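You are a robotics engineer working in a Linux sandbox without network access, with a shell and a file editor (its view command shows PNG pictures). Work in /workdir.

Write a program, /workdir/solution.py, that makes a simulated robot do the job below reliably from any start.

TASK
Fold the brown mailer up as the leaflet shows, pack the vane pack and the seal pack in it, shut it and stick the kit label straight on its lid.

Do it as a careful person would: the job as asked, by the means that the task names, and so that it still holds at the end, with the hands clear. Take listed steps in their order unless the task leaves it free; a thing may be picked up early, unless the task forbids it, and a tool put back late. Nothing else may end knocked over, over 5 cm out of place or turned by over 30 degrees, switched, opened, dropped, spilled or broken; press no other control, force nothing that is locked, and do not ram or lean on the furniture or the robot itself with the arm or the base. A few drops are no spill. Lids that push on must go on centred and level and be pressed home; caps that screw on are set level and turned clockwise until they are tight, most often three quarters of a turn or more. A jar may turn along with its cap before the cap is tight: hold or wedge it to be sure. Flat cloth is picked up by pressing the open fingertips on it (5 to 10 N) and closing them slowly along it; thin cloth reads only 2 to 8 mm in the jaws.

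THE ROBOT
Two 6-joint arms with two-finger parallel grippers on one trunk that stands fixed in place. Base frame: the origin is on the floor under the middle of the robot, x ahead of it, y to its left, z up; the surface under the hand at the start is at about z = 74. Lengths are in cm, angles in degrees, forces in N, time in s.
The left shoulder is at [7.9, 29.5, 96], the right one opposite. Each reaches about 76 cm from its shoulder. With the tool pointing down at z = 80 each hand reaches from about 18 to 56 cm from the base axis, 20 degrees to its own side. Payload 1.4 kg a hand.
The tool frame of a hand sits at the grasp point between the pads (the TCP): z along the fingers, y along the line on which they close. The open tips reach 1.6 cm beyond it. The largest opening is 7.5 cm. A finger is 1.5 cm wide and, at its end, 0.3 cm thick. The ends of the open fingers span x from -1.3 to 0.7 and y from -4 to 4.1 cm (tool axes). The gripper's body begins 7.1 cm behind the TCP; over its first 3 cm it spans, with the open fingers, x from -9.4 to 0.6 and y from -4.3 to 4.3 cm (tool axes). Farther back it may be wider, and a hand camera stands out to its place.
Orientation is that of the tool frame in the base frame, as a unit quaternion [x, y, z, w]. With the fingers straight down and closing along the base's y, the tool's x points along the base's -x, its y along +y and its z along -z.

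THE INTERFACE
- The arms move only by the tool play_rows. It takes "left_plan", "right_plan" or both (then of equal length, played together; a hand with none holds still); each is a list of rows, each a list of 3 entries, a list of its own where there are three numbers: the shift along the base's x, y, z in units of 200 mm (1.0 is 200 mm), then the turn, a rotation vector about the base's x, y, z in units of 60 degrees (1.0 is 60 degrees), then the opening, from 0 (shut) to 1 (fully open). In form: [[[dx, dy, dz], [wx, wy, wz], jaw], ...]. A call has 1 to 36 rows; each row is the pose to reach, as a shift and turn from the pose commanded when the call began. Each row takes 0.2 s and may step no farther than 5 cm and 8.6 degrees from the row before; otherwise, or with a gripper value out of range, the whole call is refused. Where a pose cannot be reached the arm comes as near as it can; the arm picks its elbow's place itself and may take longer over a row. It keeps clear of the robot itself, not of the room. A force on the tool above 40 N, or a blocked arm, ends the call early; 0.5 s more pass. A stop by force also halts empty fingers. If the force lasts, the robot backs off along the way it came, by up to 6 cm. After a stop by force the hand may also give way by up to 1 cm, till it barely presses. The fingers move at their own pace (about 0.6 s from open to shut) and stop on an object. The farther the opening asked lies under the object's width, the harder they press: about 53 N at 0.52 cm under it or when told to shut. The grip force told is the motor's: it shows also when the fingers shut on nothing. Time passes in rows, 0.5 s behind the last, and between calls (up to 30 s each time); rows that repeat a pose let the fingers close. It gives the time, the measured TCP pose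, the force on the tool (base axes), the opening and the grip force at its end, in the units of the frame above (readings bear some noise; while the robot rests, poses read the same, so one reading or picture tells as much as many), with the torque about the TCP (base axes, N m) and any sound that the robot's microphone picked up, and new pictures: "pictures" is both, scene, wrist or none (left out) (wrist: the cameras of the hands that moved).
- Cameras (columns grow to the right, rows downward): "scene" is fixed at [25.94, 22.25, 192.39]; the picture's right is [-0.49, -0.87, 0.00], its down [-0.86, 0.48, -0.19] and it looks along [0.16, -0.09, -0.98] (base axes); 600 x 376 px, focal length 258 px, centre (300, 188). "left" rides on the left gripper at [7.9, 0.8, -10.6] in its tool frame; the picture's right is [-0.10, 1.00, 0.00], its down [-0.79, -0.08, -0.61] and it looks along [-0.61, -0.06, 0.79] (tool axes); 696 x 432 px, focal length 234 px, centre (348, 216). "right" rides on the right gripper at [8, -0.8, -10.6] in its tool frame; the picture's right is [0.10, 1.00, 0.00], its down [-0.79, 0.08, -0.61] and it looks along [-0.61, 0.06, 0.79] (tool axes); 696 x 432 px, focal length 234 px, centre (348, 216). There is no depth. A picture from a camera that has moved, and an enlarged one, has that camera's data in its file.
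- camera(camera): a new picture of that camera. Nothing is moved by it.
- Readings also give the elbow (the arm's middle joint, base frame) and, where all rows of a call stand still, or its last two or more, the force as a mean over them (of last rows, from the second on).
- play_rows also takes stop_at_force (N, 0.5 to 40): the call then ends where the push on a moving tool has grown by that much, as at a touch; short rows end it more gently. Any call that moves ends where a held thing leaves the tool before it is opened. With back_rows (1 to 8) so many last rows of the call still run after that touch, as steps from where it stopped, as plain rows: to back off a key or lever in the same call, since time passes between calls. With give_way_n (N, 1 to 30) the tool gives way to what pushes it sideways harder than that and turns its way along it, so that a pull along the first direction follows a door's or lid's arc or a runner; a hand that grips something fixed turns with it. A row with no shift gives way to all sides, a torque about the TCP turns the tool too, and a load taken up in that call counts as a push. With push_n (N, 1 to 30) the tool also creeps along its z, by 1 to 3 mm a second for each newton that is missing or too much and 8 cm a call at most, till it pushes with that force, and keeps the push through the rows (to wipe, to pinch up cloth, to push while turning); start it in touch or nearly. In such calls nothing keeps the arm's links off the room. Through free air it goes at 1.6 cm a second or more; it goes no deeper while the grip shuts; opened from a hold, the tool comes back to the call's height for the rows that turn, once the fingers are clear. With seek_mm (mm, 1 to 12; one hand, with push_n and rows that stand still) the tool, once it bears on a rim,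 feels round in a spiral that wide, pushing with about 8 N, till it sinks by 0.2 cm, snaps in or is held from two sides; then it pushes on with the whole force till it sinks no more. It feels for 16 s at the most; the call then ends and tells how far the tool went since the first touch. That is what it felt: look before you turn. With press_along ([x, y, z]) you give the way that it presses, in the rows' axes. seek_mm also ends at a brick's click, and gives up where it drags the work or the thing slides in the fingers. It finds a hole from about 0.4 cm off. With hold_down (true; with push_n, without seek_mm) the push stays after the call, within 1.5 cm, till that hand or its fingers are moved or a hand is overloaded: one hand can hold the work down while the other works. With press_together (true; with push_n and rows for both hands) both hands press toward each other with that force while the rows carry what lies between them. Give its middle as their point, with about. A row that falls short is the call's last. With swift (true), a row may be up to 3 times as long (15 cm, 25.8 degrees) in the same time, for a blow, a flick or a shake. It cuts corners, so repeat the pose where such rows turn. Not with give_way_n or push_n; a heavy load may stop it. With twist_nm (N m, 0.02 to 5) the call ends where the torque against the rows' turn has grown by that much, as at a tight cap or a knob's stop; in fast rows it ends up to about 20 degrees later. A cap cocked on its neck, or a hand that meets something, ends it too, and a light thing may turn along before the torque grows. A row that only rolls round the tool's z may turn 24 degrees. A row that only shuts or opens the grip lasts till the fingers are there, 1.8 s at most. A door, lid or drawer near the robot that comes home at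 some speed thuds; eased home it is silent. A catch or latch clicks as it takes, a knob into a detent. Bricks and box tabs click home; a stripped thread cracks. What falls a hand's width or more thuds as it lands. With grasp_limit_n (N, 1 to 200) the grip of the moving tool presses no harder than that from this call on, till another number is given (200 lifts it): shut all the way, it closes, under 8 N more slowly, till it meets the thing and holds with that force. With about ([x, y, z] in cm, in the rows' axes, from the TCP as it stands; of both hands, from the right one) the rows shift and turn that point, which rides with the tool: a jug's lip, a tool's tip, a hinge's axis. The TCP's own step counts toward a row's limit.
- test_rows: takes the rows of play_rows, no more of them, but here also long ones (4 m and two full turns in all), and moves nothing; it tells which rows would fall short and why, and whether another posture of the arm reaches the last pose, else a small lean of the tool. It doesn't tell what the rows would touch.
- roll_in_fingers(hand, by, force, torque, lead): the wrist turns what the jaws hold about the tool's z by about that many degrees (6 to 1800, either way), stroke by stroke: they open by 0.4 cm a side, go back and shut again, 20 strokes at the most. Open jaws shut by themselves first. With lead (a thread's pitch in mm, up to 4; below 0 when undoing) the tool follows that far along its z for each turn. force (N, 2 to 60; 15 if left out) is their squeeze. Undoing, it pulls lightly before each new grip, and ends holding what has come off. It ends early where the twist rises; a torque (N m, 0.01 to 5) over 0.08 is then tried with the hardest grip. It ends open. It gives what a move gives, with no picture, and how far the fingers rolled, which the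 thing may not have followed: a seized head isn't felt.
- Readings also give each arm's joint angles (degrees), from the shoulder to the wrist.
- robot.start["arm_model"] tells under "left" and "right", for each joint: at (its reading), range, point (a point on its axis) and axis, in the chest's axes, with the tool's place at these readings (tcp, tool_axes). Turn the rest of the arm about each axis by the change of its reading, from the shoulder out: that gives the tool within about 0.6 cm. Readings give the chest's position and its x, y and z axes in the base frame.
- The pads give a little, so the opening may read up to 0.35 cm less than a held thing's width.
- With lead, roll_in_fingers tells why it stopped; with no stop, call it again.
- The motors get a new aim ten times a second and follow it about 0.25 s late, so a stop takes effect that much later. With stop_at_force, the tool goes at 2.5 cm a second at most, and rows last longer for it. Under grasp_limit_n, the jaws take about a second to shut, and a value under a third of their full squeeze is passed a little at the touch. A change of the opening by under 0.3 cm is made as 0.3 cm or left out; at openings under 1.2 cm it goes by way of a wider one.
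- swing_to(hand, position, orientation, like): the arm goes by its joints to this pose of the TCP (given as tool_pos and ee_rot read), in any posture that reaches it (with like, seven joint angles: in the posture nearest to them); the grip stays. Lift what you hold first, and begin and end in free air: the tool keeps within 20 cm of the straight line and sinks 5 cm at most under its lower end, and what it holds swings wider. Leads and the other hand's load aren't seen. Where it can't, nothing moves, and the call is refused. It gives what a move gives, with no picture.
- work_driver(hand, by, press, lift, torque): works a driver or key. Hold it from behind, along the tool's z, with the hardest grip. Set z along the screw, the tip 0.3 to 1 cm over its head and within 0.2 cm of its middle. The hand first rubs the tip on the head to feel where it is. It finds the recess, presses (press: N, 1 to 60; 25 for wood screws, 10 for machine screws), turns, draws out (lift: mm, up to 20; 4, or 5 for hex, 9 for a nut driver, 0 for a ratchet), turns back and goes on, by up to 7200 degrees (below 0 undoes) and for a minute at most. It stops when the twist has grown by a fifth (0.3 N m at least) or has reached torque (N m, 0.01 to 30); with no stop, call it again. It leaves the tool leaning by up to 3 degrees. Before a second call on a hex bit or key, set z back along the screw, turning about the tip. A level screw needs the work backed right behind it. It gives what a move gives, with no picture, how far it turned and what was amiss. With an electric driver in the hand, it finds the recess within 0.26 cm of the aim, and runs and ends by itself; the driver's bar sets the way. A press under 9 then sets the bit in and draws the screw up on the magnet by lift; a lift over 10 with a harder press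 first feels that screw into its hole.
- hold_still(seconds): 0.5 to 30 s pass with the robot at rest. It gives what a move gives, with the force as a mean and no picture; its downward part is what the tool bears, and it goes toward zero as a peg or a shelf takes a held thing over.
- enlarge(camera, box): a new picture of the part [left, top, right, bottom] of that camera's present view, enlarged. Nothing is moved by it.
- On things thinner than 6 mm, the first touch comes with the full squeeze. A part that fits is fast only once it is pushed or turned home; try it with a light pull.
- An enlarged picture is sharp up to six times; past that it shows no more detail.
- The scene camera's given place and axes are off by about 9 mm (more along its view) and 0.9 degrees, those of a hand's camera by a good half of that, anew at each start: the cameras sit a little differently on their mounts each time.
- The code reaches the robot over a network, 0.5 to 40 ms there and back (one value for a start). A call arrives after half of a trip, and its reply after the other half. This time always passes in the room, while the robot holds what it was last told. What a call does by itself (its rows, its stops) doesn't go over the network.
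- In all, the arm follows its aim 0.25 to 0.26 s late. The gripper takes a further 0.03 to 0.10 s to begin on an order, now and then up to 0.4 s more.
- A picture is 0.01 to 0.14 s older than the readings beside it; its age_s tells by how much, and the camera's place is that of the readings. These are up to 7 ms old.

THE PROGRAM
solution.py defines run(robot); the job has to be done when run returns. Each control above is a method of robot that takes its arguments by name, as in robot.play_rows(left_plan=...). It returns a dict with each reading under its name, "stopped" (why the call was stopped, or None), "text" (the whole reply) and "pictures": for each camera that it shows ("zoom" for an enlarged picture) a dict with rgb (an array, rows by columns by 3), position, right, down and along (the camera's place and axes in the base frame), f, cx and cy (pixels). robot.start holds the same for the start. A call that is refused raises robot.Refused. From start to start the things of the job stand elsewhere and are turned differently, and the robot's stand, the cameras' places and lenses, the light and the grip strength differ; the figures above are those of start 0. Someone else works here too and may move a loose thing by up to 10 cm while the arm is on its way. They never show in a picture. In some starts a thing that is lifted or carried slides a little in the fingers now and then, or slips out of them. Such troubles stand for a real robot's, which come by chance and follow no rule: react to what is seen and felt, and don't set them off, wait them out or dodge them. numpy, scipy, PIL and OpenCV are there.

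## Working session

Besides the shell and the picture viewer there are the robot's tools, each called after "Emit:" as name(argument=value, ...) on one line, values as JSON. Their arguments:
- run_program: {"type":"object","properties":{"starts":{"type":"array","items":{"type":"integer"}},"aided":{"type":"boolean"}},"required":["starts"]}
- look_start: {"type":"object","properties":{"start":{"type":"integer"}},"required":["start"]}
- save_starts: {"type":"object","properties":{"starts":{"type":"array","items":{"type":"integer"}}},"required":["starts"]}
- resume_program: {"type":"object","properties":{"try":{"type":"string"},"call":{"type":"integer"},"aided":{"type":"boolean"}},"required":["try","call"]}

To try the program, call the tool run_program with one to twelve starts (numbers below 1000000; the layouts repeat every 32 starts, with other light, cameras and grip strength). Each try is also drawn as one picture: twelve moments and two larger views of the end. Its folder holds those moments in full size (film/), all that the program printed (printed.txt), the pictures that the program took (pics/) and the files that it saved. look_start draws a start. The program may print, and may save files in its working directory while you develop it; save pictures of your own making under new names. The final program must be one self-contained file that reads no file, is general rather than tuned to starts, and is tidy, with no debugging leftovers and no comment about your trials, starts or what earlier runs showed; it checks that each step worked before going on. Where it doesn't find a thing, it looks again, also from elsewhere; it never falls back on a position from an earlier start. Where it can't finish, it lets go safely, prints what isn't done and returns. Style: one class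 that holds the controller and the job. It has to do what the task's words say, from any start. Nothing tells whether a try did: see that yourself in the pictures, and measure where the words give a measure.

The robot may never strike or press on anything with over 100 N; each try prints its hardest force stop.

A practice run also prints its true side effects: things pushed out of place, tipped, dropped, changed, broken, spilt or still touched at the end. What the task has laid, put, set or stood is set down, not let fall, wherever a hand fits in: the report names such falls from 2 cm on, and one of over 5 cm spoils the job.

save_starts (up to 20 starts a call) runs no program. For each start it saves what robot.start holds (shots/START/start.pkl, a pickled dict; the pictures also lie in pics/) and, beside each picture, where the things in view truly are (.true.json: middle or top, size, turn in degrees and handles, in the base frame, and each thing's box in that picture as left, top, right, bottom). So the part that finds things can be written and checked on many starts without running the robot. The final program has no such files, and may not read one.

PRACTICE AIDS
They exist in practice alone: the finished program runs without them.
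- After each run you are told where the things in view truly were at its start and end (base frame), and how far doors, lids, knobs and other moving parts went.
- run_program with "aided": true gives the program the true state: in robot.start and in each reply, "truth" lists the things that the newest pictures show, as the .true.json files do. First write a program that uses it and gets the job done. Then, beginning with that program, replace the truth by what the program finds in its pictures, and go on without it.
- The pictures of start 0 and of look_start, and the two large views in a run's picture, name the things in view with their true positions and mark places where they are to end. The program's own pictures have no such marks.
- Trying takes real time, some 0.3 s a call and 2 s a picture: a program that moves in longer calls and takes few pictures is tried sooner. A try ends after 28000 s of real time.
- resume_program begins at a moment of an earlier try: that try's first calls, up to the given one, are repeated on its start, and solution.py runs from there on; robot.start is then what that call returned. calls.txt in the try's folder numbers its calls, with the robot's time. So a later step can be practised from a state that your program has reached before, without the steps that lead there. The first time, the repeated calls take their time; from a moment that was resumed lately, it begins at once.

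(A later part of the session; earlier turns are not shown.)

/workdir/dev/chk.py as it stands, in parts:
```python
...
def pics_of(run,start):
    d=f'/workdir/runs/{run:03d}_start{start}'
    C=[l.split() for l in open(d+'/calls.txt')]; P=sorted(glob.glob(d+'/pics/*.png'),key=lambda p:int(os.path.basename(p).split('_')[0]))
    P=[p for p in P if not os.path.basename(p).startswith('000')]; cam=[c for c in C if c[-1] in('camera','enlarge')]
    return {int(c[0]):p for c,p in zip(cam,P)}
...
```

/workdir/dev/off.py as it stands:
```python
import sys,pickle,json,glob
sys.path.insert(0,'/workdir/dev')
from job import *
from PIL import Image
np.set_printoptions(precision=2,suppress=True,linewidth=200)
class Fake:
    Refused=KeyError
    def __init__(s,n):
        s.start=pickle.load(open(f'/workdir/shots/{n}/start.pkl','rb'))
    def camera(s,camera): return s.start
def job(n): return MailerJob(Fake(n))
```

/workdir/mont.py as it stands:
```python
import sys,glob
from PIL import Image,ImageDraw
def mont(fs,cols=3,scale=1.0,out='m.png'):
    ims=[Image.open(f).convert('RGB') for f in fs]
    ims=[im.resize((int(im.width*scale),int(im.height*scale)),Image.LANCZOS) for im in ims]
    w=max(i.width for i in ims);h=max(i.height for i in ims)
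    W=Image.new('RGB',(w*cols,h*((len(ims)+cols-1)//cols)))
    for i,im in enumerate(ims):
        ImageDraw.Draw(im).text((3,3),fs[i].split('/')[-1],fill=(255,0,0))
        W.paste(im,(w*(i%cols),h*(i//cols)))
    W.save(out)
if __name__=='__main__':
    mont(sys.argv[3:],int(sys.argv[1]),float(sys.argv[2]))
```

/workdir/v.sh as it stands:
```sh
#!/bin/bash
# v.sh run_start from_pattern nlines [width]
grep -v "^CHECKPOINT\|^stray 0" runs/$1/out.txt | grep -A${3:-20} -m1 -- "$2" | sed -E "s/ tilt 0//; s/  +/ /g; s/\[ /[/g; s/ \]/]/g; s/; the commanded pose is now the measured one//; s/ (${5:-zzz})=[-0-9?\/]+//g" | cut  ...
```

```bash
cd /workdir; ./v.sh 117_start42 "===== locking the left side" 75 190 "lid|flap|lw|rw|ro|rt|ri|rfe|rbe"
```

```text
===== locking the left side clock 585
here [45.15 -0.17 -78.49] 3.3
596 #331 pinch front front=90 back=76 lfe=85 lbe=82 box [45.0, 0.3] -78.0 r [4.96 -6.16 4.42] want [5. -6.15 4.4] F [0.54 -1.34 -0.3] w 0.26
604 #336 caught front=90 back=76 lfe=85 lbe=82 box [45.0, 0.3] -78.0 l [-23.39 -0.1 0.07] want [-23.6 0. 0.23] F [-6.96 -0.11 1.3] w 0.0
608 #338 47 front=90 back=76 lfe=85 lbe=82 lo=14 lt=15 li=14 box [45.1, 0.2] -79.0 l [-21.43 0.19 6.21] want [-21.3 -0. 6.66] F [-2.66 1.97 0.5] w 0.0
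615 #342 curled front=90 back=76 lfe=85 lbe=82 lo=2 lt=42 box [45.1, 0.2] -79.0 l [-23.21 0.13 2.08] want [-23.17 0. 2.05] F [0.34 1.67 3.3] w 0.0
621 #344 lifted front=90 back=76 lfe=87 lbe=82 lo=52 lt=73 li=6 box [45.1, 0.2] -79.0 l [-12.32 0.26 7.8] want [-12.47 0. 7.69] F [-2.15 1.46 -0.6] w 0.0
623 #346 lowered front=90 back=76 lfe=87 lbe=82 lo=23 lt=42 li=1 box [45.1, 0.2] -79.0 l [-17.59 -0.13 3.51] want [-17.64 0. 3.66] F [-0.13 -2.12 2.7] w 0.0
626 #347 raised front=90 back=76 lfe=98 lbe=94 lo=91 lt=41 li=1 box [45.1, 0.2] -79.0 l [-10.06 0.02 5.11] want [-9.95 -0. 4.91] F [-7.31 -2.8 2.9] w 0.0
 >> stopped in row 31 (left hand): the held thing left the tool
635 #350 rolled front=90 back=80 lfe=94 lbe=92 lo=90 lt=48 li=108 box [45.3, 0.1] -80.0 l [-8.29 0.5 2.97] want [-8.6 -0. 1.3] F [-3.54 -1.83 10.5] w 2.66
636 #352 1.2 front=90 back=80 lfe=90 lbe=90 lo=90 lt=53 li=117 box [45.3, 0.1] -80.0 l [-9. 0.62 2.97] want [-9.3 -0. 1.4] F [-6.04 -4.59 9.2] w 1.52
 >> stopped in row 8 (left hand): the held thing left the tool
640 #355 0.95 front=91 back=82 lfe=90 lbe=90 lo=90 lt=60 li=119 box [45.3, 0.1] -79.0 tilt 1 l [-9.29 0.39 2.6] want [-9.42 -0. 2.7] F [-0.35 1.3 -1.8] w 0.93
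641 #357 dragged front=90 back=83 lfe=90 lbe=90 lo=90 lt=68 li=112 box [45.2, 0.1] -79.0 l [-9.36 0. 0.87] want [-9.42 -0. 1.2] F [-0.62 0.94 7.3] w 0.93
644 #359 0.8 front=91 back=83 lfe=90 lbe=90 lo=90 lt=64 li=116 box [45.2, 0.1] -79.0 tilt 1 l [-9.4 -0.2 2.22] want [-9.5 -0. 2.7] F [0.79 0.86 -3.8] w 0.85
646 #361 dragged front=90 back=83 lfe=90 lbe=90 lo=90 lt=63 li=116 box [45.2, 0.1] -79.0 l [-9.41 -0.27 1.89] want [-9.5 -0. 1.2] F [-3.87 -2.99 13.4] w 0.85
649 #363 1.05 front=91 back=83 lfe=90 lbe=90 lo=90 lt=65 li=114 box [45.2, 0.1] -79.0 tilt 1 l [-9.37 -0.5 2.27] want [-9.37 -0. 2.7] F [-2.28 -1.17 -2.9] w 1.04
651 #365 dragged front=90 back=83 lfe=90 lbe=90 lo=90 lt=68 li=111 box [45.2, 0.1] -79.0 l [-9.46 -1.05 0.44] want [-9.37 -0. 1.2] F [0.04 0.71 7.4] w 1.04
654 #367 0.9 front=91 back=83 lfe=90 lbe=90 lo=90 lt=64 li=115 box [45.2, 0.1] -79.0 tilt 1 l [-9.51 -0.73 2.05] want [-9.45 -0. 2.7] F [0.86 0.23 -3.7] w 0.93
656 #369 dragged front=90 back=83 lfe=90 lbe=90 lo=90 lt=70 li=110 box [45.2, 0.1] -79.0 l [-9.48 -0.88 0.95] want [-9.45 -0. 1.2] F [-1.36 -0.64 8.8] w 0.93
658 #371 0.65 front=91 back=83 lfe=90 lbe=90 lo=90 lt=64 li=116 box [45.3, 0.1] -79.0 tilt 1 l [-9.44 -0.44 2.25] want [-9.57 -0. 2.7] F [1.61 1.41 -2.9] w 0.89
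660 #373 dragged front=90 back=83 lfe=90 lbe=90 lo=90 lt=64 li=116 box [45.3, 0.1] -79.0 l [-9.43 -0.56 1.88] want [-9.57 -0. 1.2] F [-0.85 -1.66 15.2] w 0.89
668 #377 pressed front=90 back=83 lfe=90 lbe=83 lo=52 lt=42 li=69 box [45.3, 0.1] -79.0 l [-7.62 0.03 8.43] want [-8.25 0. 8.06] F [0.79 1.37 -1.6] w 0.0
LOOK 13 #386 box [45.4 -0.3 -79.2] err [0.2 -0.5 -0.2] front=89/90 back=85/83 lfe=91/90 lbe=89/83 lo=51/52 lt=48/42 li=60/69
here [45.41 -0.34 -79.22] 3.2
693 #393 pinch front front=90 back=83 lfe=90 lbe=83? lo=52 lt=42 li=69 box [45.3, 0.2] -79.0 r [5.1 -6.12 4.3] want [5. -6.15 4.4] F [-0.25 -0.77 0.] w 0.26
699 #395 raised front=90 back=83 lfe=99 lbe=92 lo=91 lt=42 li=68 box [45.4, 0.0] -80.0 l [-9.98 0.16 5.46] want [-9.95 0. 4.91] F [-9.57 -2.66 4.1] w 0.0
706 #397 rolled front=90 back=83 lfe=91 lbe=89 lo=89 lt=63 li=102 box [45.5, -0.2] -81.0 l [-8.42 -0.32 0.99] want [-8.6 -0. 1.3] F [0.13 0.69 0.2] w 2.59
707 #399 1.2 front=90 back=83 lfe=90 lbe=90 lo=90 lt=66 li=112 box [45.5, -0.2] -80.0 l [-9.33 -0.11 1.17] want [-9.3 -0. 1.4] F [1.2 1.5 -1.6] w 1.22
709 #401 0.95 front=91 back=83 lfe=90 lbe=90 lo=90 lt=64 li=116 box [45.4, -0.2] -80.0 tilt 1 l [-9.44 -0.26 2.28] want [-9.43 0. 2.7] F [1.57 0.21 -3.6] w 0.93
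711 #403 dragged front=90 back=83 lfe=90 lbe=90 lo=90 lt=70 li=110 box [45.4, -0.1] -80.0 l [-9.48 -0.64 0.61] want [-9.43 0. 1.2] F [0.8 0.46 7.3] w 0.93
714 #405 0.8 front=91 back=83 lfe=90 lbe=90 lo=90 lt=64 li=116 box [45.4, -0.1] -80.0 tilt 1 l [-9.47 -0.26 2.26] want [-9.5 0. 2.7] F [1.86 0.66 -3.5] w 0.85
716 #407 dragged front=91 back=83 lfe=90 lbe=90 lo=90 lt=63 li=116 box [45.4, -0.1] -80.0 tilt 1 l [-9.51 -0.39 1.99] want [-9.5 0. 1.2] F [-0.15 -0.79 14.8] w 0.81
719 #409 1.05 front=91 back=83 lfe=90 lbe=90 lo=90 lt=64 li=113 box [45.4, -0.1] -80.0 tilt 1 l [-9.33 -0.06 2.55] want [-9.38 0. 2.7] F [-2.13 -0.51 -1.6] w 1.33
721 #411 dragged front=90 back=83 lfe=90 lbe=90 lo=90 lt=69 li=111 box [45.4, -0.1] -80.0 l [-9.55 -0.93 0.43] want [-9.38 0. 1.2] F [0.26 1.38 7.3] w 1.04
724 #413 0.9 front=91 back=83 lfe=90 lbe=90 lo=90 lt=64 li=116 box [45.4, -0.1] -80.0 tilt 1 l [-9.49 -0.46 2.13] want [-9.45 0. 2.7] F [2.25 0.59 -2.6] w 0.93
725 #415 dragged front=90 back=83 lfe=90 lbe=90 lo=90 lt=71 li=109 box [45.4, -0.1] -80.0 l [-9.52 -0.73 0.49] want [-9.45 0. 1.2] F [0.06 -0.22 6.5] w 0.93
728 #417 0.65 front=91 back=83 lfe=90 lbe=90 lo=90 lt=64 li=116 box [45.4, -0.1] -80.0 tilt 1 l [-9.49 -0.08 2.21] want [-9.57 0. 2.7] F [1.97 0.74 -2.8] w 0.85
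730 #419 dragged front=90 back=83 lfe=90 lbe=90 lo=90 lt=63 li=117 box [45.4, -0.1] -80.0 l [-9.49 -0.22 1.89] want [-9.57 0. 1.2] F [-1.49 -2.47 14.7] w 0.85
738 #423 pressed front=90 back=84 lfe=90 lbe=83 lo=52 lt=43 li=69 box [45.4, -0.1] -80.0 l [-8.03 -0.07 8.38] want [-8.25 -0. 8.06] F [-0.68 -0.89 -2.5] w 0.0
LOOK 14 #432 box [45.6 -0.7 -80.1] err [0.2 -0.6 -0.1] front=88/90 back=85/84 lfe=91/90 lbe=89/83 lo=51/52 lt=48/43 li=59/69
here [45.58 -0.66 -80.07] 2.8
764 #439 pinch front front=90 back=84 lfe=90 lbe=83? lo=52 lt=43 li=69 box [45.4, -0.1] -80.0 r [5.07 -6.23 4.27] want [5. -6.15 4.4] F [-0.33 -0.15 -1.] w 0.26
769 #441 raised front=90 back=83 lfe=98 lbe=92 lo=91 lt=43 li=68 box [45.5, -0.3] -81.0 l [-10.06 0.05 5.38] want [-9.95 0. 4.91] F [-9.95 -2.32 4.] w 0.0
776 #443 rolled front=90 back=83 lfe=90 lbe=90 lo=89 lt=63 li=102 box [45.6, -0.4] -81.0 l [-8.48 -0.3 1.03] want [-8.6 0. 1.3] F [0.15 0.28 1.6] w 2.59
778 #445 1.2 front=90 back=83 lfe=90 lbe=90 lo=90 lt=66 li=113 box [45.6, -0.4] -81.0 l [-9.44 -0.08 1.23] want [-9.3 -0. 1.4] F [0.22 1.28 -1.4] w 1.0
781 #447 0.95 front=91 back=83 lfe=90 lbe=90 lo=90 lt=64 li=116 box [45.5, -0.4] -81.0 tilt 1 l [-9.46 -0.08 2.24] want [-9.43 0. 2.7] F [1.79 1.51 -2.3] w 0.93
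783 #449 dragged front=90 back=83 lfe=90 lbe=90 lo=90 lt=71 li=109 box [45.5, -0.4] -81.0 l [-9.51 -0.51 0.45] want [-9.43 0. 1.2] F [-0.17 0.74 6.5] w 0.93
786 #451 0.8 front=91 back=83 lfe=90 lbe=90 lo=90 lt=64 li=116 box [45.5, -0.4] -81.0 tilt 1 l [-9.48 -0.19 2.23] want [-9.5 0. 2.7] F [2.23 1.74 -3.1] w 0.85
787 #453 dragged front=90 back=83 lfe=90 lbe=90 lo=90 lt=63 li=116 box [45.5, -0.4] -81.0 l [-9.49 -0.33 1.9] want [-9.5 0. 1.2] F [-0.51 -0.62 13.9] w 0.85
790 #455 1.05 front=91 back=83 lfe=90 lbe=90 lo=90 lt=65 li=114 box [45.5, -0.4] -81.0 tilt 1 l [-9.38 -0.04 2.46] want [-9.38 -0. 2.7] F [1.01 1.14 -1.1] w 1.04
792 #457 dragged front=90 back=83 lfe=90 lbe=90 lo=90 lt=69 li=111 box [45.5, -0.4] -81.0 l [-9.57 -0.93 0.43] want [-9.38 -0. 1.2] F [1.08 -0.19 8.1] w 1.0
795 #459 0.9 front=91 back=83 lfe=90 lbe=90 lo=90 lt=64 li=116 box [45.5, -0.4] -81.0 tilt 1 l [-9.51 -0.36 2.07] want [-9.45 -0. 2.7] F [1.03 1.24 -2.8] w 0.93
797 #461 dragged front=90 back=83 lfe=90 lbe=90 lo=90 lt=70 li=110 box [45.5, -0.4] -81.0 l [-9.54 -0.81 0.48] want [-9.45 -0. 1.2] F [0.06 -0.21 7.8] w 0.93
800 #463 0.65 front=91 back=83 lfe=90 lbe=90 lo=90 lt=64 li=116 box [45.5, -0.4] -81.0 tilt 1 l [-9.52 -0.37 2.16] want [-9.57 0. 2.7] F [2.18 1.45 -0.4] w 0.89
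801 #465 dragged front=90 back=83 lfe=90 lbe=90 lo=90 lt=64 li=116 box [45.5, -0.4] -81.0 l [-9.54 -0.49 1.84] want [-9.57 0. 1.2] F [-0.79 -1.59 15.9] w 0.89
809 #469 pressed front=90 back=83 lfe=90 lbe=83 lo=52 lt=43 li=69 box [45.5, -0.4] -81.0 l [-8.29 -0.09 8.13] want [-8.25 -0. 8.06] F [-0.35 0.87 -1.9] w 0.0
LOOK 15 #478 box [45.7 -0.9 -80.8] err [0.1 -0.5 0.2] front=88/90 back=84/83 lfe=91/90 lbe=89/83 lo=50/52 lt=48/43 li=60/69
here [45.74 -0.92 -80.81] 2.5
836 #485 pinch front front=90 back=83 lfe=90 lbe=83? lo=52 lt=43 li=69 box [45.5, -0.4] -81.0 r [5.08 -6.25 4.21] want [5. -6.15 4.4] F [0.89 0.46 0.6] w 0.26
841 #487 raised front=90 back=82 lfe=98 lbe=92 lo=91 lt=43 li=69 box [45.6, -0.5] -81.0 l [-10.07 0.04 5.41] want [-9.95 0. 4.91] F [-9.9 -1.74 4.] w 0.0
848 #489 rolled front=90 back=83 lfe=90 lbe=89 lo=89 lt=62 li=103 box [45.7, -0.7] -82.0 l [-8.43 -0.4 1.] want [-8.6 0. 1.3] F [1.09 2.96 1.] w 2.59
850 #491 1.2 front=90 back=83 lfe=90 lbe=90 lo=90 lt=65 li=112 box [45.7, -0.7] -82.0 l [-9.32 -0.15 1.11] want [-9.3 0. 1.4] F [0.02 -0.51 -0.5] w 1.22
853 #493 0.95 front=91 back=83 lfe=90 lbe=90 lo=90 lt=65 li=114 box [45.7, -0.7] -82.0 tilt 1 l [-9.41 -0.26 2.35] want [-9.42 -0. 2.7] F [-0.13 -0.18 0.6] w 0.96
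855 #495 dragged front=90 back=83 lfe=90 lbe=90 lo=90 lt=69 li=111 box [45.7, -0.7] -82.0 l [-9.56 -0.93 0.44] want [-9.42 -0. 1.2] F [1.79 0.42 8.5] w 0.96
858 #497 0.8 front=91 back=83 lfe=90 lbe=90 lo=90 lt=64 li=116 box [45.7, -0.7] -82.0 tilt 1 l [-9.47 -0.31 2.23] want [-9.5 0. 2.7] F [1.49 1.08 -3.] w 0.85
859 #499 dragged front=91 back=83 lfe=90 lbe=90 lo=90 lt=64 li=116 box [45.7, -0.7] -82.0 tilt 1 l [-9.47 -0.47 1.94] want [-9.5 0. 1.2] F [-0.79 -0.48 14.] w 0.81
862 #501 1.05 front=91 back=83 lfe=90 lbe=90 lo=90 lt=66 li=112 box [45.7, -0.7] -82.0 tilt 1 l [-9.4 -0.2 2.33] want [-9.37 0. 2.7] F [1.97 1.51 -2.5] w 1.07
864 #503 dragged front=90 back=83 lfe=90 lbe=90 lo=90 lt=69 li=111 box [45.7, -0.7] -82.0 l [-9.55 -0.99 0.44] want [-9.37 0. 1.2] F [-0.19 -1.79 8.8] w 1.07
866 #505 0.9 front=91 back=83 lfe=90 lbe=90 lo=90 lt=64 li=116 box [45.7, -0.7] -82.0 tilt 1 l [-9.48 -0.48 2.1] want [-9.45 -0. 2.7] F [1.42 1.29 -3.3] w 0.81
868 #507 dragged front=91 back=83 lfe=90 lbe=90 lo=90 lt=63 li=117 box [45.7, -0.7] -82.0 tilt 1 l [-9.5 -0.63 1.82] want [-9.45 -0. 1.2] F [-0.11 -0.08 14.4] w 0.81
871 #509 0.65 front=91 back=83 lfe=90 lbe=90 lo=90 lt=64 li=116 box [45.7, -0.7] -82.0 tilt 1 l [-9.5 -0.52 2.17] want [-9.57 -0. 2.7] F [1.8 2.34 -2.2] w 0.85
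873 #511 dragged front=90 back=83 lfe=90 lbe=90 lo=90 lt=63 li=116 box [45.7, -0.7] -82.0 l [-9.49 -0.62 1.83] want [-9.57 -0. 1.2] F [0.48 -1.4 13.7] w 0.85
881 #515 pressed front=90 back=83 lfe=90 lbe=83 lo=52 lt=43 li=69 box [45.7, -0.7] -82.0 l [-8.21 -0.06 8.25] want [-8.25 0. 8.06] F [0.24 1.48 -1.6] w 0.0
LOOK 16 #524 box [45.8 -1. -81.6] err [0.2 -0.5 -0.6] front=89/90 back=84/83 lfe=91/90 lbe=89/83 lo=51/52 lt=48/43 li=60/69
```

```bash
cd /workdir; grep -E "^=====|^LOOK|^here|^place|^Trouble|^scan|^carry|^plan|^label" runs/117_start15/out.txt | sed -E 's/  +/ /g' | cut -c1-170 | sed -n 5,150p
```

```text
===== raising the back wall clock 124
here [ 37.51 6.31 -163.4 ] -9
place [37. 0. 0.] 2.6
LOOK 3 #106 box [ 35.9 6.6 -206.4] err [-0.4 0. 0.6]
LOOK 4 #121 box [ 34.2 1. -222.7] err [-0.4 0.1 0.3]
LOOK 5 #136 box [ 37.9 1.4 -232.3] err [-0.4 0.1 0.7]
LOOK 6 #151 box [ 40.1 -0.9 -233.7] err [-0.3 0.1 0.3]
LOOK 7 #166 box [ 40.9 0.2 -241.4] err [-0.4 0.2 0.6]
LOOK 8 #181 box [ 40.2 -0.3 -283.3] err [-0.4 0.2 0.7]
LOOK 9 #196 box [ 34.8 0.4 -323.3] err [-0.4 0.1 0.7]
LOOK 10 #211 box [ 35.2 -1.3 -348.7] err [-0.4 0.2 0.3]
LOOK 11 #226 box [ 36.2 0.4 -355.1] err [-0.4 0.1 0.9]
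Trouble with raising the back wall: the mailer does not follow the fingers.
LOOK 12 #237 box [ 36.2 0.4 -355.1] err [-0.4 0.1 0.9]
here [ 36.2 0.43 -355.09] 1.8
LOOK 13 #262 box [ 36.2 0.4 -355.1] err [-0.4 0.1 0.9] front=27/27
LOOK 14 #317 box [ 36.1 0.3 -355.1] err [-0.2 0. 0.9] front=28/26 back=87/86 flap=14/12 lbe=-17/-12 rbe=-15/-12
===== raising the front wall clock 531
here [ 36.08 0.35 -355.1 ] -9
place [ 43. 2. -90.] 2.2
carry flap left [3.38 3.38 3.38 3.38 3.38 3.38]
LOOK 15 #332 box [ 41.7 1.8 -450.7] err [-0.4 0.2 0.3] front=27/26 back=84/82 flap=17/16 lbe=-14/-12 rbe=-15/-12
LOOK 16 #356 box [ 41.8 1.8 -450.6] err [-0.4 0.1 0.4] front=87/89 back=85/82 flap=17/16 lfe=-18/-20 lbe=-14/-12 rfe=-18/-20 rbe=-13/-12
===== turning in the left ears clock 622
here [ 41.85 1.84 -450.6 ] -4.8
place [ 49. -4. -72.] 1.3
carry front left [3.82 3.82 3.82 3.82 3.82 3.82 3.82 3.82 3.82]
LOOK 17 #371 box [ 48.4 -1.9 -431.5] err [-0.3 0.2 0.5] front=89/87 back=83/81 flap=18/16 lfe=-19/-20 lbe=-14/-12 rfe=-19/-20 rbe=-15/-12
carry front right [3.75 3.75 3.75 3.75 3.75 3.75]
LOOK 18 #385 box [ 48.5 -1.9 -430.8] err [-0.3 0.2 0.2] front=90/88 back=83/80 lid=-4/0 flap=19/16 lfe=-20/-20 lbe=-14/-12 rfe=-19/-20 rbe=-15/-12
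carry front right [3.71 3.71 3.71 3.71 3.71 3.71]
LOOK 19 #399 box [ 48.5 -1.9 -430.8] err [-0.3 0.2 0.2] front=91/89 back=82/80 lid=-5/0 flap=19/16 lfe=-19/-20 lbe=-14/-12 rfe=-20/-20 rbe=-15/-12
carry front right [3.66 3.66 3.66 3.66 3.66 3.66]
LOOK 20 #413 box [ 48.5 -1.9 -430.7] err [-0.3 0.2 0.3] front=92/89 back=82/79 lid=-5/0 flap=19/16 lfe=-20/-20 lbe=-14/-12 rfe=-20/-20 rbe=-15/-12
carry front right [3.62 3.62 3.62 3.62 3.62 3.62]
LOOK 21 #427 box [ 48.6 -1.9 -431. ] err [-0.3 0.2 1. ] front=92/89 back=81/78 lid=-5/0 flap=18/16 lfe=-20/-20 lbe=-14/-12 rfe=-20/-20 rbe=-15/-12
carry front right [3.62 3.62 3.62 3.62 3.62 3.62]
LOOK 22 #441 box [ 48.5 -1.9 -431. ] err [-0.3 0.2 1. ] front=92/89 back=81/78 lid=-5/0 flap=18/16 lfe=-20/-20 lbe=-14/-12 rfe=-20/-20 rbe=-14/-12
carry front right [3.61 3.61 3.61 3.61 3.61 3.61]
LOOK 23 #455 box [ 48.5 -1.9 -431. ] err [-0.3 0.2 1. ] front=92/89 back=80/77 lid=-4/0 flap=18/16 lfe=-20/-20 lbe=-14/-12 rfe=-20/-20 rbe=-14/-11
carry front right [3.62 3.62 3.62 3.62 3.62 3.62]
LOOK 24 #469 box [ 48.6 -1.9 -431.2] err [-0.2 0.2 0.8] front=92/89 back=80/77 lid=-4/0 flap=18/16 lfe=-20/-20 lbe=-14/-12 rfe=-19/-20 rbe=-13/-11
carry front right [3.62 3.62 3.62 3.62 3.62 3.62]
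LOOK 25 #483 box [ 48.6 -1.9 -431. ] err [-0.2 0.2 1. ] front=92/89 back=79/77 lid=-4/0 flap=18/16 lfe=-20/-20 lbe=-14/-12 rfe=-20/-20 rbe=-14/-11
Trouble with turning in the left ears: the mailer does not follow the fingers.
LOOK 26 #494 box [ 48.6 -1.9 -431. ] err [-0.2 0.2 1. ] front=92/89 back=79/77 flap=18/16 lfe=-19/-20 lbe=-14/-12 rfe=-20/-20 rbe=-14/-11
here [ 48.56 -1.9 -431.02] -0.1
place [ 49. -4. -72.] 1.1
carry front right [3.61 3.61 3.61 3.61 3.61 3.61]
LOOK 27 #508 box [ 48.6 -1.9 -431.1] err [-0.3 0.2 0.9] front=92/89 back=78/76 flap=18/16 lfe=-20/-20 lbe=-14/-12 rfe=-20/-20 rbe=-13/-11
carry front right [3.61 3.61 3.61 3.61 3.61 3.61]
LOOK 28 #522 box [ 48.6 -1.9 -431. ] err [-0.3 0.2 1. ] front=92/89 back=78/76 flap=17/16 lfe=-20/-19 lbe=-14/-12 rfe=-19/-19 rbe=-13/-11
carry front right [3.62 3.62 3.62 3.62 3.62 3.62]
LOOK 29 #536 box [ 48.7 -1.9 -431.1] err [-0.3 0.2 0.9] front=92/89 back=78/76 flap=17/16 lfe=-20/-19 lbe=-14/-12 rfe=-20/-19 rbe=-13/-11
carry front right [3.61 3.61 3.61 3.61 3.61 3.61]
LOOK 30 #550 box [ 48.6 -1.9 -431.2] err [-0.2 0.2 0.8] front=93/89 back=78/76 flap=18/16 lfe=-20/-19 lbe=-14/-12 rfe=-20/-19 rbe=-13/-10
carry front right [3.57 3.57 3.57 3.57 3.57 3.57]
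LOOK 31 #564 box [ 48.5 -1.9 -431. ] err [-0.3 0.2 1. ] front=93/89 back=78/75 flap=17/16 lfe=-20/-19 lbe=-14/-12 rfe=-20/-19 rbe=-13/-10
carry front right [3.56 3.56 3.56 3.56 3.56 3.56]
LOOK 32 #578 box [ 48.7 -1.9 -431.3] err [-0.3 0.2 0.7] front=92/89 back=78/75 flap=17/16 lfe=-20/-19 lbe=-14/-12 rfe=-19/-19 rbe=-12/-10
carry front right [3.6 3.6 3.6 3.6 3.6 3.6]
LOOK 33 #592 box [ 48.5 -1.9 -430.9] err [-0.3 0.2 0.1] front=92/89 back=77/75 flap=17/16 lfe=-20/-19 lbe=-14/-12 rfe=-19/-19 rbe=-12/-10
LOOK 34 #634 box [ 48.5 -1.9 -430.3] err [-0.3 0.2 0.7] front=92/89 back=87/84 lid=-6/-0 flap=19/16 lfe=91/89 lbe=89/87 rfe=-19/-19 rbe=-13/-10
===== locking the left side clock 1168
here [ 48.5 -1.88 -430.34] 2.7
scan left inner 62.0 10 35.6
LOOK 35 #695 box [ 49. -1.9 -431.2] err [-0.3 0.2 0.8] front=89/89 back=87/84 lid=-6/-0 flap=20/16 lfe=90/93 lbe=89/87 lo=51/52 lt=49/43 li=11/16 rfe=-19/-19 rbe=-14/-10
here [ 49. -1.92 -431.24] 2.3
scan left inner 62.0 20 31.7
LOOK 36 #741 box [ 49.5 -1.9 -432. ] err [-0.3 0.3 1. ] front=89/88 back=87/83 lid=-6/-0 flap=20/16 lfe=89/93 lbe=90/87 lo=52/52 lt=46/43 li=17/19 rfe=-19/-19 rbe=-13/-10
here [ 49.53 -1.94 -432.01] 1.8
scan left top 49.0 10 29.4
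LOOK 37 #787 box [ 50.1 -2. -432.7] err [-0.3 0.2 0.3] front=88/89 back=86/83 lid=-5/-0 flap=19/16 lfe=89/93 lbe=90/87 lo=56/52 lt=7/43 li=57/22 rfe=-18/-19 rbe=-13/-10
here [ 50.15 -2.01 -432.7 ] 1.4
scan left inner 62.0 20 25.7
LOOK 38 #833 box [ 50.9 -2. -434. ] err [-0.2 0.2 1. ] front=88/89 back=86/83 lid=-4/-0 flap=19/16 lfe=89/93 lbe=91/87 lo=52/52 lt=48/45 li=20/22 rfe=-18/-19 rbe=-13/-10
here [ 50.85 -1.95 -434.05] 1.1
scan left inner 62.0 20 25.8
LOOK 39 #879 box [ 51.4 -2. -435.1] err [-0.3 0.2 -0.1] front=89/88 back=86/82 lid=-5/-0 flap=19/16 lfe=89/93 lbe=91/87 lo=52/52 lt=48/45 li=20/22 rfe=-18/-19 rbe=-13/-10
here [ 51.42 -1.97 -435.06] 0.7
place [ 41. 0. -90.] 2.2
carry front right [3.77 3.77 3.77 3.77 3.77 3.77]
LOOK 40 #893 box [ 41. 0.1 -449.5] err [-0.3 0.2 0.5] front=89/88 back=85/81 lid=-7/-0 flap=19/16 lfe=88/93 lbe=90/87 lo=52/52 lt=49/45 li=18/22 rfe=-19/-19 rbe=-13/-10
LOOK 41 #940 box [ 41.3 -0.1 -450.1] err [-0.3 0.2 0.9] front=89/90 back=89/88 flap=22/16 lfe=84/90 lbe=90/90 lo=90/90 lt=90/80 li=90/99 rfe=-17/-19 rbe=-13/-10
===== turning in the right ears clock 1657
here [ 41.27 -0.08 -450.15] -2.3
place [ 45. 10. -102.] 2.1
carry front left [3.34 3.34 3.17]
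LOOK 42 #956 box [ 44.7 9.9 -462.7] err [-0.4 0.2 0.3] flap=20/15 lt=90/80 li=90/99 rfe=-18/-19 rbe=-12/-10
LOOK 43 #998 box [ 44.7 10.2 -462.9] err [-0.4 0.2 0.1] back=89/88 flap=19/15 lt=90/80 li=90/99 rfe=90/86 rbe=89/88
===== locking the right side clock 1770
here [ 44.7 10.22 -462.93] 0.0
place [ 41. 14. -78.] 2.2
carry front right [3.31 3.31 3.05 3.05 3.05 3.05]
LOOK 44 #1013 box [ 40.8 14.1 -438.2] err [-0.5 0.2 0.8] back=89/88 flap=17/15 lt=90/80 li=90/99 rfe=90/86 rbe=89/88
LOOK 45 #1059 box [ 41.2 14.3 -437.9] err [-0.4 0.2 1.1] front=88/90 back=89/89 flap=16/15 lt=90/80 li=90/100 rfe=88/90 rbe=88/90 ro=90/90 rt=90/90 ri=90/89
===== packing the vane pack clock 1881
here [ 41.21 14.26 -437.86] 9.8
LOOK 46 #1083 box [ 41.4 14.2 -437.7] err [-0.4 0.2 0.3] flap=22/15 lt=90/80 li=90/100
===== packing the seal pack clock 1913
here [ 41.35 14.18 -437.71] 8.5
LOOK 47 #1108 box [ 41.3 14.2 -437.8] err [-0.5 0.2 0.2] flap=22/15 lt=90/80 li=90/100
===== creasing the flap clock 1944
here [ 41.33 14.22 -437.76] 6.6
LOOK 48 #1135 box [ 41.7 14.3 -437.5] err [-0.4 0.2 0.5] flap=64/62 lt=90/79 li=90/100
===== turning in the left wing clock 1992
here [ 41.69 14.27 -437.54] 4.8
LOOK 49 #1165 box [ 41.4 14.4 -436.3] err [-0.5 0.2 0.7] flap=64/62 lw=101/100 lt=90/79 li=90/100
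===== turning in the right wing clock 2037
here [ 41.42 14.38 -436.26] -4.8
place [ 37. 4. -78.] 3.3
carry front left [2.09 2.09 2.09]
LOOK 50 #1180 box [ 37.1 4.1 -437.9] err [-0.3 0.1 1.1] flap=63/62 lw=102/100 lt=90/79 li=90/100
LOOK 51 #1209 box [ 37. 4. -438.9] err [-0.4 0.1 1.1] flap=63/62 lw=102/100 lt=90/78 li=90/101 rw=98/99
===== shutting the lid clock 2115
here [ 37.02 4.02 -438.94] -3.8
place [ 39. 0. -96.] 2.0
carry front left [1.95 1.95 1.95]
LOOK 52 #1225 box [ 38.7 0.2 -456.2] err [-0.3 0.2 0.8] flap=64/62 lw=101/100 lt=90/78 li=90/101 rw=101/99
LOOK 53 #1255 box [ 38.1 0.5 -456. ] err [-0.3 0.1 1. ] lid=89/91 lw=101/99 lt=90/78 li=90/101 rw=101/99
===== sticking the label on clock 2217
label scene [-2. -4. 6.02] 0.13977936806699864
label left [-3.1 -1. 88.02] 0.1771842994409723
label right [-2.1 -2.8 -2.48] 0.09394754556659762
plan ((90, -90), 45, np.int64(90))
here [ 38.06 0.52 -456.02] -10.3
place [ 43. 31. -90.] 2.3
LOOK 54 #1281 box [ 42.8 18.9 -456.6] err [-0.6 0.2 0.4] lid=89/91 lw=101/99 lt=90/78 li=90/101 rw=101/99
LOOK 55 #1296 box [ 43.2 31.9 -450.4] err [-0.6 0.1 0.6] lid=90/91 lw=100/99 lt=90/78 li=90/101 rw=101/99
label scene [-0.1 0.3 -2.5] 0.9521108145458685
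label scene [ -5.15 1.16 -54.58] 0.035417549041469557
label left [ -4.65 1.26 -33.58] 0.17700254241367278
label right [ 4.55 1.96 -49.58] 0.0698278594160451
label scene [-1.95 1.59 0.65] 0.1249230403438492
label left [-2.65 0.89 35.65] 0.05294073982521007
label right [ -6.25 3.59 -17.35] 0.08046953771796432
LOOK 56 #1340 box [ 43.2 31.9 -450.4] err [-0.6 0.1 0.6] lid=90/91 lw=100/99 lt=90/78 li=90/101 rw=101/99
label scene [ -2.8 -2.9 -89.59] 0.2040173222440491
label left [-3.2 -1.5 88.91] 0.1940464091792962
label right [-1.8 4.1 2.41] 0.1743703513906769
plan ((90, -90), 40, np.int64(90))
here [ 43.17 31.92 -450.41] 2.6
label scene [-0.1 0.2 -4.5] 0.9503057704302882
label scene [ -5.35 0.96 -54.59] 0.03610389517770776
label left [ -6.95 2.66 -34.59] 0.184530036448427
label right [ 3.35 -4.24 44.91] 0.07703903514108151
```

```bash
cd /workdir; ./v.sh 117_start15 "===== locking the left side" 26 190 "lid|flap|lw|rw|ro|rt|ri|rfe|rbe"; echo; ./v.sh 117_start15 "^LOOK 55" 22 190 "lid|flap|lw|rw|ro|rt|ri|rfe|rbe|lt|li|front|back"; echo;  ./v.sh 117_start42 "===== raising the front" 22 190 "lid|flap|lw|rw|ro|rt|ri|rfe|rbe"; grep things runs/117_start15/out.txt
```

```text
===== locking the left side clock 1168
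here [48.5 -1.88 -430.34] 2.7
1179 #642 pinch front front=90 back=84 lfe=89 lbe=87 box [48.8, -2.1] -71.0 r [4.99 -6.19 4.45] want [5. -6.15 4.4] F [1.34 0.48 0.7] w 0.27
1187 #647 caught front=90 back=84 lfe=89 lbe=87 box [48.8, -2.1] -71.0 l [-23.15 0.08 0.22] want [-23.6 0. 0.23] F [-8. -2.77 -1.] w 0.0
1190 #649 47 front=90 back=84 lfe=89 lbe=87 lo=15 lt=13 li=12 box [48.9, -2.1] -71.0 l [-21.32 0.29 6.32] want [-21.3 0. 6.66] F [-1.11 2.84 -0.7] w 0.0
1198 #653 curled front=90 back=84 lfe=89 lbe=87 lo=3 lt=40 box [48.9, -2.1] -71.0 l [-23.23 0.07 1.93] want [-23.17 0. 2.05] F [-0.51 -0.24 1.3] w 0.0
1204 #655 lifted front=90 back=84 lfe=89 lbe=87 lo=53 lt=68 li=5 box [48.9, -2.1] -71.0 l [-12.38 0.31 7.79] want [-12.47 0. 7.69] F [-1.95 0.48 0.4] w 0.0
1206 #657 lowered front=90 back=84 lfe=89 lbe=87 lo=25 lt=40 li=1 box [48.9, -2.1] -71.0 l [-17.76 0.25 3.6] want [-17.64 0. 3.66] F [0.75 1.22 1.8] w 0.0
1209 #658 raised front=90 back=83 lfe=92 lbe=91 lo=90 lt=40 li=1 box [48.9, -2.1] -71.0 l [-9.89 0.24 5.12] want [-9.95 0. 4.91] F [-7.88 -1.86 4.5] w 0.0
1216 #660 rolled front=90 back=82 lfe=120 lbe=97 lo=91 lt=39 box [49.6, -2.1] -73.0 l [-11.01 1.61 5.39] want [-8.6 -0. 1.3] F [-8.43 -2.19 21.3] w 2.52
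1217 #662 1.2 front=90 back=82 lfe=109 lbe=95 lo=91 lt=38 box [49.6, -2.1] -73.0 l [-10.83 1.71 4.28] want [-9.3 0. 1.4] F [-5.37 -1.06 10.6] w 1.17
1220 #664 0.95 front=89 back=82 lfe=107 lbe=94 lo=91 lt=38 box [49.6, -2.1] -73.0 l [-10.69 1.6 4.31] want [-9.42 0. 2.7] F [-2.62 1.89 5.1] w 0.81
1221 #666 dragged front=89 back=82 lfe=110 lbe=95 lo=91 lt=39 box [49.6, -2.1] -73.0 l [-12.01 0.75 1.96] want [-9.42 0. 1.2] F [-5.6 1.58 13.] w 0.78
1224 #668 0.8 front=89 back=82 lfe=106 lbe=94 lo=91 lt=40 box [49.5, -2.1] -73.0 l [-11.8 0.65 2.68] want [-9.5 -0. 2.7] F [-2.65 1.8 0.7] w 0.81
1226 #670 dragged front=89 back=82 lfe=109 lbe=95 lo=91 lt=40 box [49.5, -2.1] -73.0 l [-12.31 0.3 1.45] want [-9.5 -0. 1.2] F [-5.58 0.72 13.4] w 0.78
1229 #672 1.05 front=89 back=82 lfe=105 lbe=94 lo=91 lt=40 box [49.5, -2.1] -73.0 l [-12.25 0.43 2.34] want [-9.37 -0. 2.7] F [-2.15 1.72 -0.3] w 1.02
1230 #674 dragged front=89 back=82 lfe=108 lbe=95 lo=91 lt=40 box [49.5, -2.1] -73.0 l [-12.48 0.08 1.48] want [-9.37 -0. 1.2] F [-5.87 0.82 13.5] w 0.99
1233 #676 0.9 front=89 back=82 lfe=107 lbe=94 lo=91 lt=40 box [49.5, -2.1] -72.0 l [-12.14 0.22 2.29] want [-9.45 -0. 2.7] F [-2.35 1.16 -0.4] w 0.84
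1235 #678 dragged front=89 back=82 lfe=107 lbe=94 lo=91 lt=40 box [49.5, -2.1] -72.0 l [-12.16 -0. 1.72] want [-9.45 -0. 1.2] F [-7.63 -0.25 13.7] w 0.81
1238 #680 0.65 front=89 back=82 lfe=106 lbe=94 lo=91 lt=40 box [49.5, -2.1] -72.0 l [-11.95 0.26 2.4] want [-9.57 -0. 2.7] F [-2.26 2.29 -0.1] w 0.69
1240 #682 dragged front=89 back=82 lfe=107 lbe=94 lo=91 lt=40 box [49.5, -2.1] -72.0 l [-12.43 -0.15 1.21] want [-9.57 -0. 1.2] F [-6.73 0.18 12.3] w 0.66
1248 #686 pressed front=89 back=84 lfe=93 lbe=88 lo=78 lt=59 li=22 box [49.5, -2.1] -72.0 l [-7.96 0.62 8.54] want [-8.25 0. 8.06] F [-0.95 -1.47 -1.1] w 0.0
scan left inner 62.0 10 35.6
LOOK 35 #695 box [49. -1.9 -431.2] err [-0.3 0.2 0.8] front=89/89 back=87/84 lfe=90/93 lbe=89/87 lo=51/52 lt=49/43 li=11/16
here [49. -1.92 -431.24] 2.3
1276 #702 pinch front front=90 back=83 lfe=93 lbe=87? lo=51 lt=43 li=16 box [49.3, -2.1] -72.0 r [4.79 -6.16 4.31] want [5. -6.15 4.4] F [0.15 -1.11 0.4] w 0.24
1281 #704 raised front=90 back=83 lfe=95 lbe=92 lo=90 lt=43 li=16 box [49.3, -2.1] -72.0 l [-9.9 -0.06 5.55] want [-9.95 -0. 4.91] F [-10.04 -2.19 6.4] w 0.0

LOOK 55 #1296 box [43.2 31.9 -450.4] err [-0.6 0.1 0.6]
label scene [-0.1 0.3 -2.5] 0.9521108145458685
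2305 #1304 pinched box [43.8, 31.8] -91.0 r [61.14 5.71 7.87] want [61.48 5.05 7.6] F [-1.33 3.59 1.2] w 0.0
2321 #1310 hover box [43.8, 31.8] -91.0 r [4.53 -1.91 13.26] want [4.4 -2.02 13.36] F [1.01 -1.59 1.4] w 0.0
label scene [-5.15 1.16 -54.58] 0.035417549041469557
label left [-4.65 1.26 -33.58] 0.17700254241367278
label right [4.55 1.96 -49.58] 0.0698278594160451
2329 #1319 laid box [43.8, 31.8] -91.0 r [4.31 -2.88 9.22] want [4.4 -3.29 8.04] F [3.71 -1.16 3.4] w 0.0
label scene [-1.95 1.59 0.65] 0.1249230403438492
label left [-2.65 0.89 35.65] 0.05294073982521007
label right [-6.25 3.59 -17.35] 0.08046953771796432
2337 #1328 held box [43.8, 31.8] -91.0 r [4.31 -2.89 9.26] want [4.43 -3.29 8.04] F [1.81 -1.08 2.1] w 0.0 l [2. 2.96 6.44] want [2. 3. 6.7] F [-1.12 1.59 7.5] w 0.0
LOOK 56 #1340 box [43.2 31.9 -450.4] err [-0.6 0.1 0.6]
label scene [-2.8 -2.9 -89.59] 0.2040173222440491
label left [-3.2 -1.5 88.91] 0.1940464091792962
label right [-1.8 4.1 2.41] 0.1743703513906769
plan ((90, -90), 40, np.int64(90))
here [43.17 31.92 -450.41] 2.6
label scene [-0.1 0.2 -4.5] 0.9503057704302882
2378 #1358 pinched box [43.8, 31.8] -91.0 r [61.23 5.17 7.85] want [61.41 4.97 7.6] F [0.2 -0.4 0.5] w 0.0
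2393 #1364 hover box [43.8, 31.8] -91.0 r [4.46 -2.02 13.09] want [4.4 -2.02 13.36] F [-1.4 -0.01 0.1] w 0.0
label scene [-5.35 0.96 -54.59] 0.03610389517770776
label left [-6.95 2.66 -34.59] 0.184530036448427

===== raising the front wall clock 380
here [36.97 0.34 3.68] -9
place [43. 0. -90.] 3.3
carry flap left [0.79 0.79 0.79 0.79 0.79 0.79]
392 #233 pinch flap front=27 back=91 lbe=-25 box [36.7, 0.8] 4.0 l [0.03 5.38 21.08] want [0. 5.36 21.12] F [-0.6 1.64 0.2] w 0.22
LOOK 9 #242 box [42.6 -0.4 -89.9] err [0.1 -0.5 0.1] front=27/27 back=91/90 lbe=-26/-25
 >> the right forearm leant on something, up to 13 N
 >> the right forearm leant on something, up to 13 N
425 #248 front 140 front=143 back=89 lfe=-16 lbe=-25? box [42.5, 0.1] -90.0 l [3.26 -3.38 2.88] want [3.8 -2.66 3.31] F [-3.01 -9.9 14.4] w 0.0 r [4.6 1.43 0.48] want [4.5 1.7 0.6] F [2.1 -2
 >> the right forearm leant on something, up to 6 N
459 #259 done front=92 back=89 lfe=-32 lbe=-24 box [42.6, 0.1] -90.0 l [3.51 -9.27 9.75] want [3.6 -9.3 9.95] F [-0.5 0.2 -1.9] w 0.0 r [4.63 1.48 0.46] want [4.5 1.7 0.6] F [2.4 -2. 19.1] w
LOOK 10 #266 box [42.7 -0.3 -90.] err [0.1 -0.5 0.] front=86/92 back=91/88 lfe=-14/-32 lbe=-26/-24
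===== turning in the left ears clock 474
here [42.74 -0.25 -89.99] -0.8
place [45. 0. -78.] 2.2
carry front left [3.86 3.86 3.86]
488 #272 pinch front front=86 back=88 lfe=-32 lbe=-24 box [42.5, 0.2] -90.0 l [-3.07 -6.41 3.52] want [-3. -6.41 3.79] F [-0.3 -2. 0.8] w 0.22
scan left front ear -14.0 -30 5.4
LOOK 11 #281 box [44.7 -0.1 -78.3] err [0.1 -0.5 -0.3] front=83/86 back=88/87 lfe=-30/-32 lbe=-26/-24
517 #288 pinch front front=90 back=87 lfe=-32 lbe=-24? box [44.6, 0.4] -78.0 r [4.98 -6.17 4.42] want [5. -6.15 4.4] F [1.39 -0.7 0.4] w 0.26
538 #299 ear front=90 back=86 lfe=99 lbe=-24 box [45.4, -0.2] -79.0 l [-12.4 -3.1 1.22] want [-12.31 -2.81 1.4] F [1.1 -3.09 -0.7] w 0.0
561 #310 ear front=90 back=78 lfe=80 lbe=83 box [45.3, -0.1] -79.0 l [-12.4 2.78 1.36] want [-12.31 2.81 1.4] F [-0.05 -3.67 3.2] w 0.0
566 #312 squared front=90 back=76 lfe=80 lbe=83 box [45.3, -0.1] -79.0 l [-13.07 8.25 3.2] want [-13. 8.5 3.5] F [0.13 -0.33 -1.4] w 0.0
things {'seal pack': array([57.95, 24.55, 58.  ]), 'vane pack': array([ 35.83,  42.43, 105.  ]), 'label': array([  44.3,  -32.2, -174. ])}
```

View /workdir/runs/117_start15/film.png

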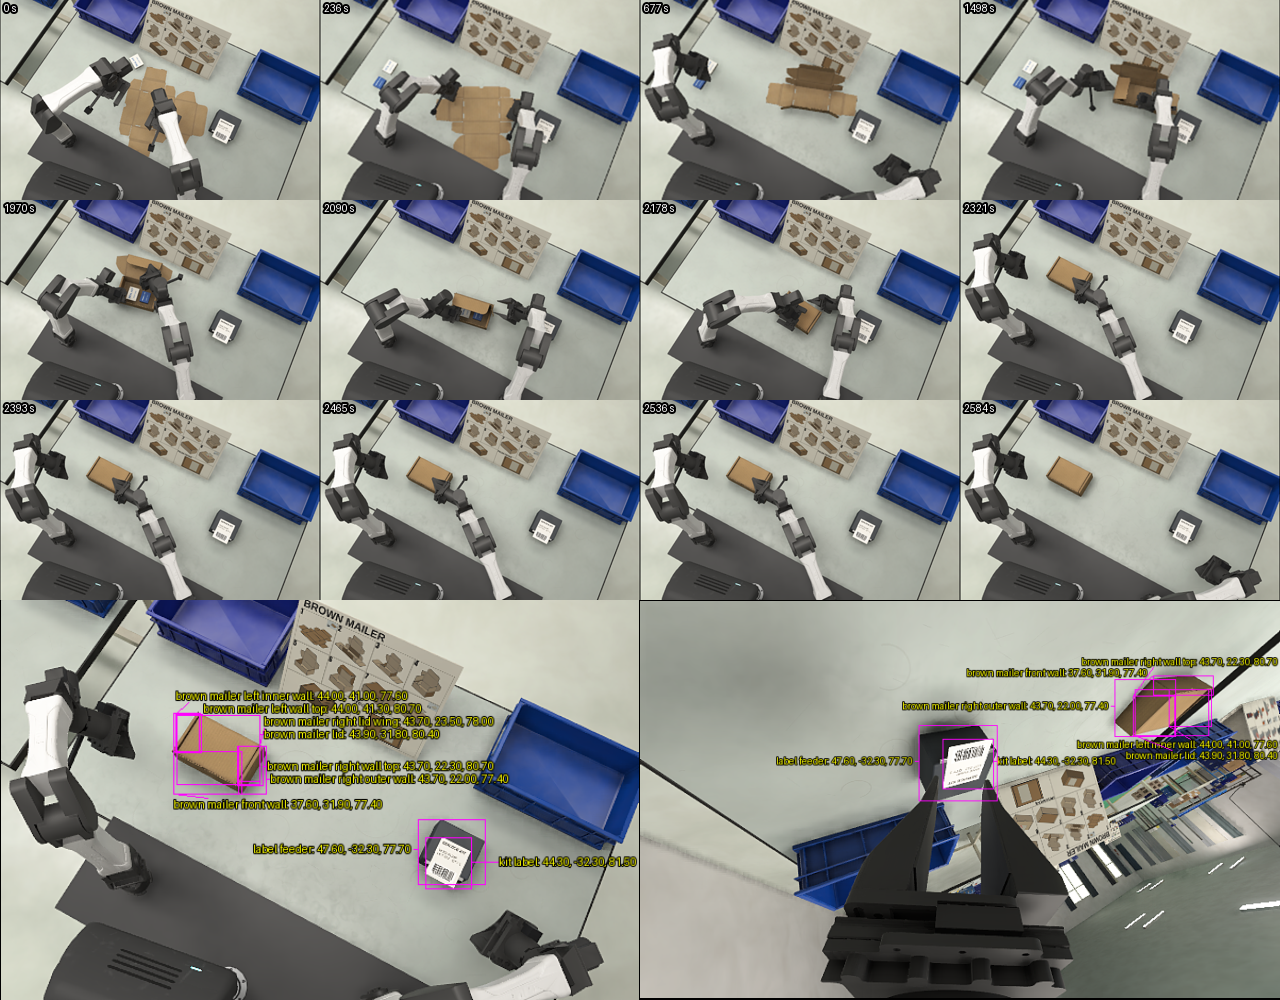

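```bash
cd /workdir; cat > /tmp/a.py <<'E'
import sys; sys.path.insert(0,'dev')
from chk import *
P=pics_of(117,15); Q=pics_of(117,42)
print(P[657],P[660],P[662],P[686],Q[310],Q[312],Q[357])
E
python mont.py 2 0.9 $(python /tmp/a.py | cut -d' ' -f1-4); python /tmp/a.py;  grep -A3 "^704\|#704" runs/117_start15/out.txt | cut -c1-250 | head -5
```

```text
/workdir/runs/117_start15/pics/707_left.png /workdir/runs/117_start15/pics/711_left.png /workdir/runs/117_start15/pics/713_left.png /workdir/runs/117_start15/pics/737_left.png /workdir/runs/117_start42/pics/347_scene.png /workdir/runs/117_start42/pics/349_scene.png /workdir/runs/117_start42/pics/396_left.png
1281 #704 raised front=90 back=83 flap=16? lfe=95 lbe=92 lo=90 lt=43 li=16 rfe=-19 rbe=-10? box [49.3, -2.1] -72.0 tilt 0 l [-9.9  -0.06  5.55] want [-9.95 -0.    4.91] F [-10.04  -2.19   6.4 ] w 0.0
1288 #706 rolled front=89 back=83 flap=16? lfe=120 lbe=97 lo=91 lt=42 li=16 rfe=-19 rbe=-10? box [50.1, -2.1] -74.0 tilt 0 l [-10.98   1.43   5.45] want [-8.6 -0.   1.3] F [-6.3 -0.5 22.4] w 2.52
1289 #708 1.2 front=89 back=83 flap=16? lfe=109 lbe=95 lo=91 lt=41 li=15 rfe=-19 rbe=-10? box [50.1, -2.1] -74.0 tilt 0 l [-10.73   1.52   4.47] want [-9.3 -0.   1.4] F [-5.44 -0.47 12.8 ] w 1.17
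1292 #710 0.95 front=89 back=83 flap=16? lfe=108 lbe=95 lo=91 lt=41 li=15 rfe=-19 rbe=-10? box [50.1, -2.1] -74.0 tilt 0 l [-10.63   1.46   4.55] want [-9.42  0.    2.7 ] F [-3.13  0.75  7.4 ] w 0.96
```

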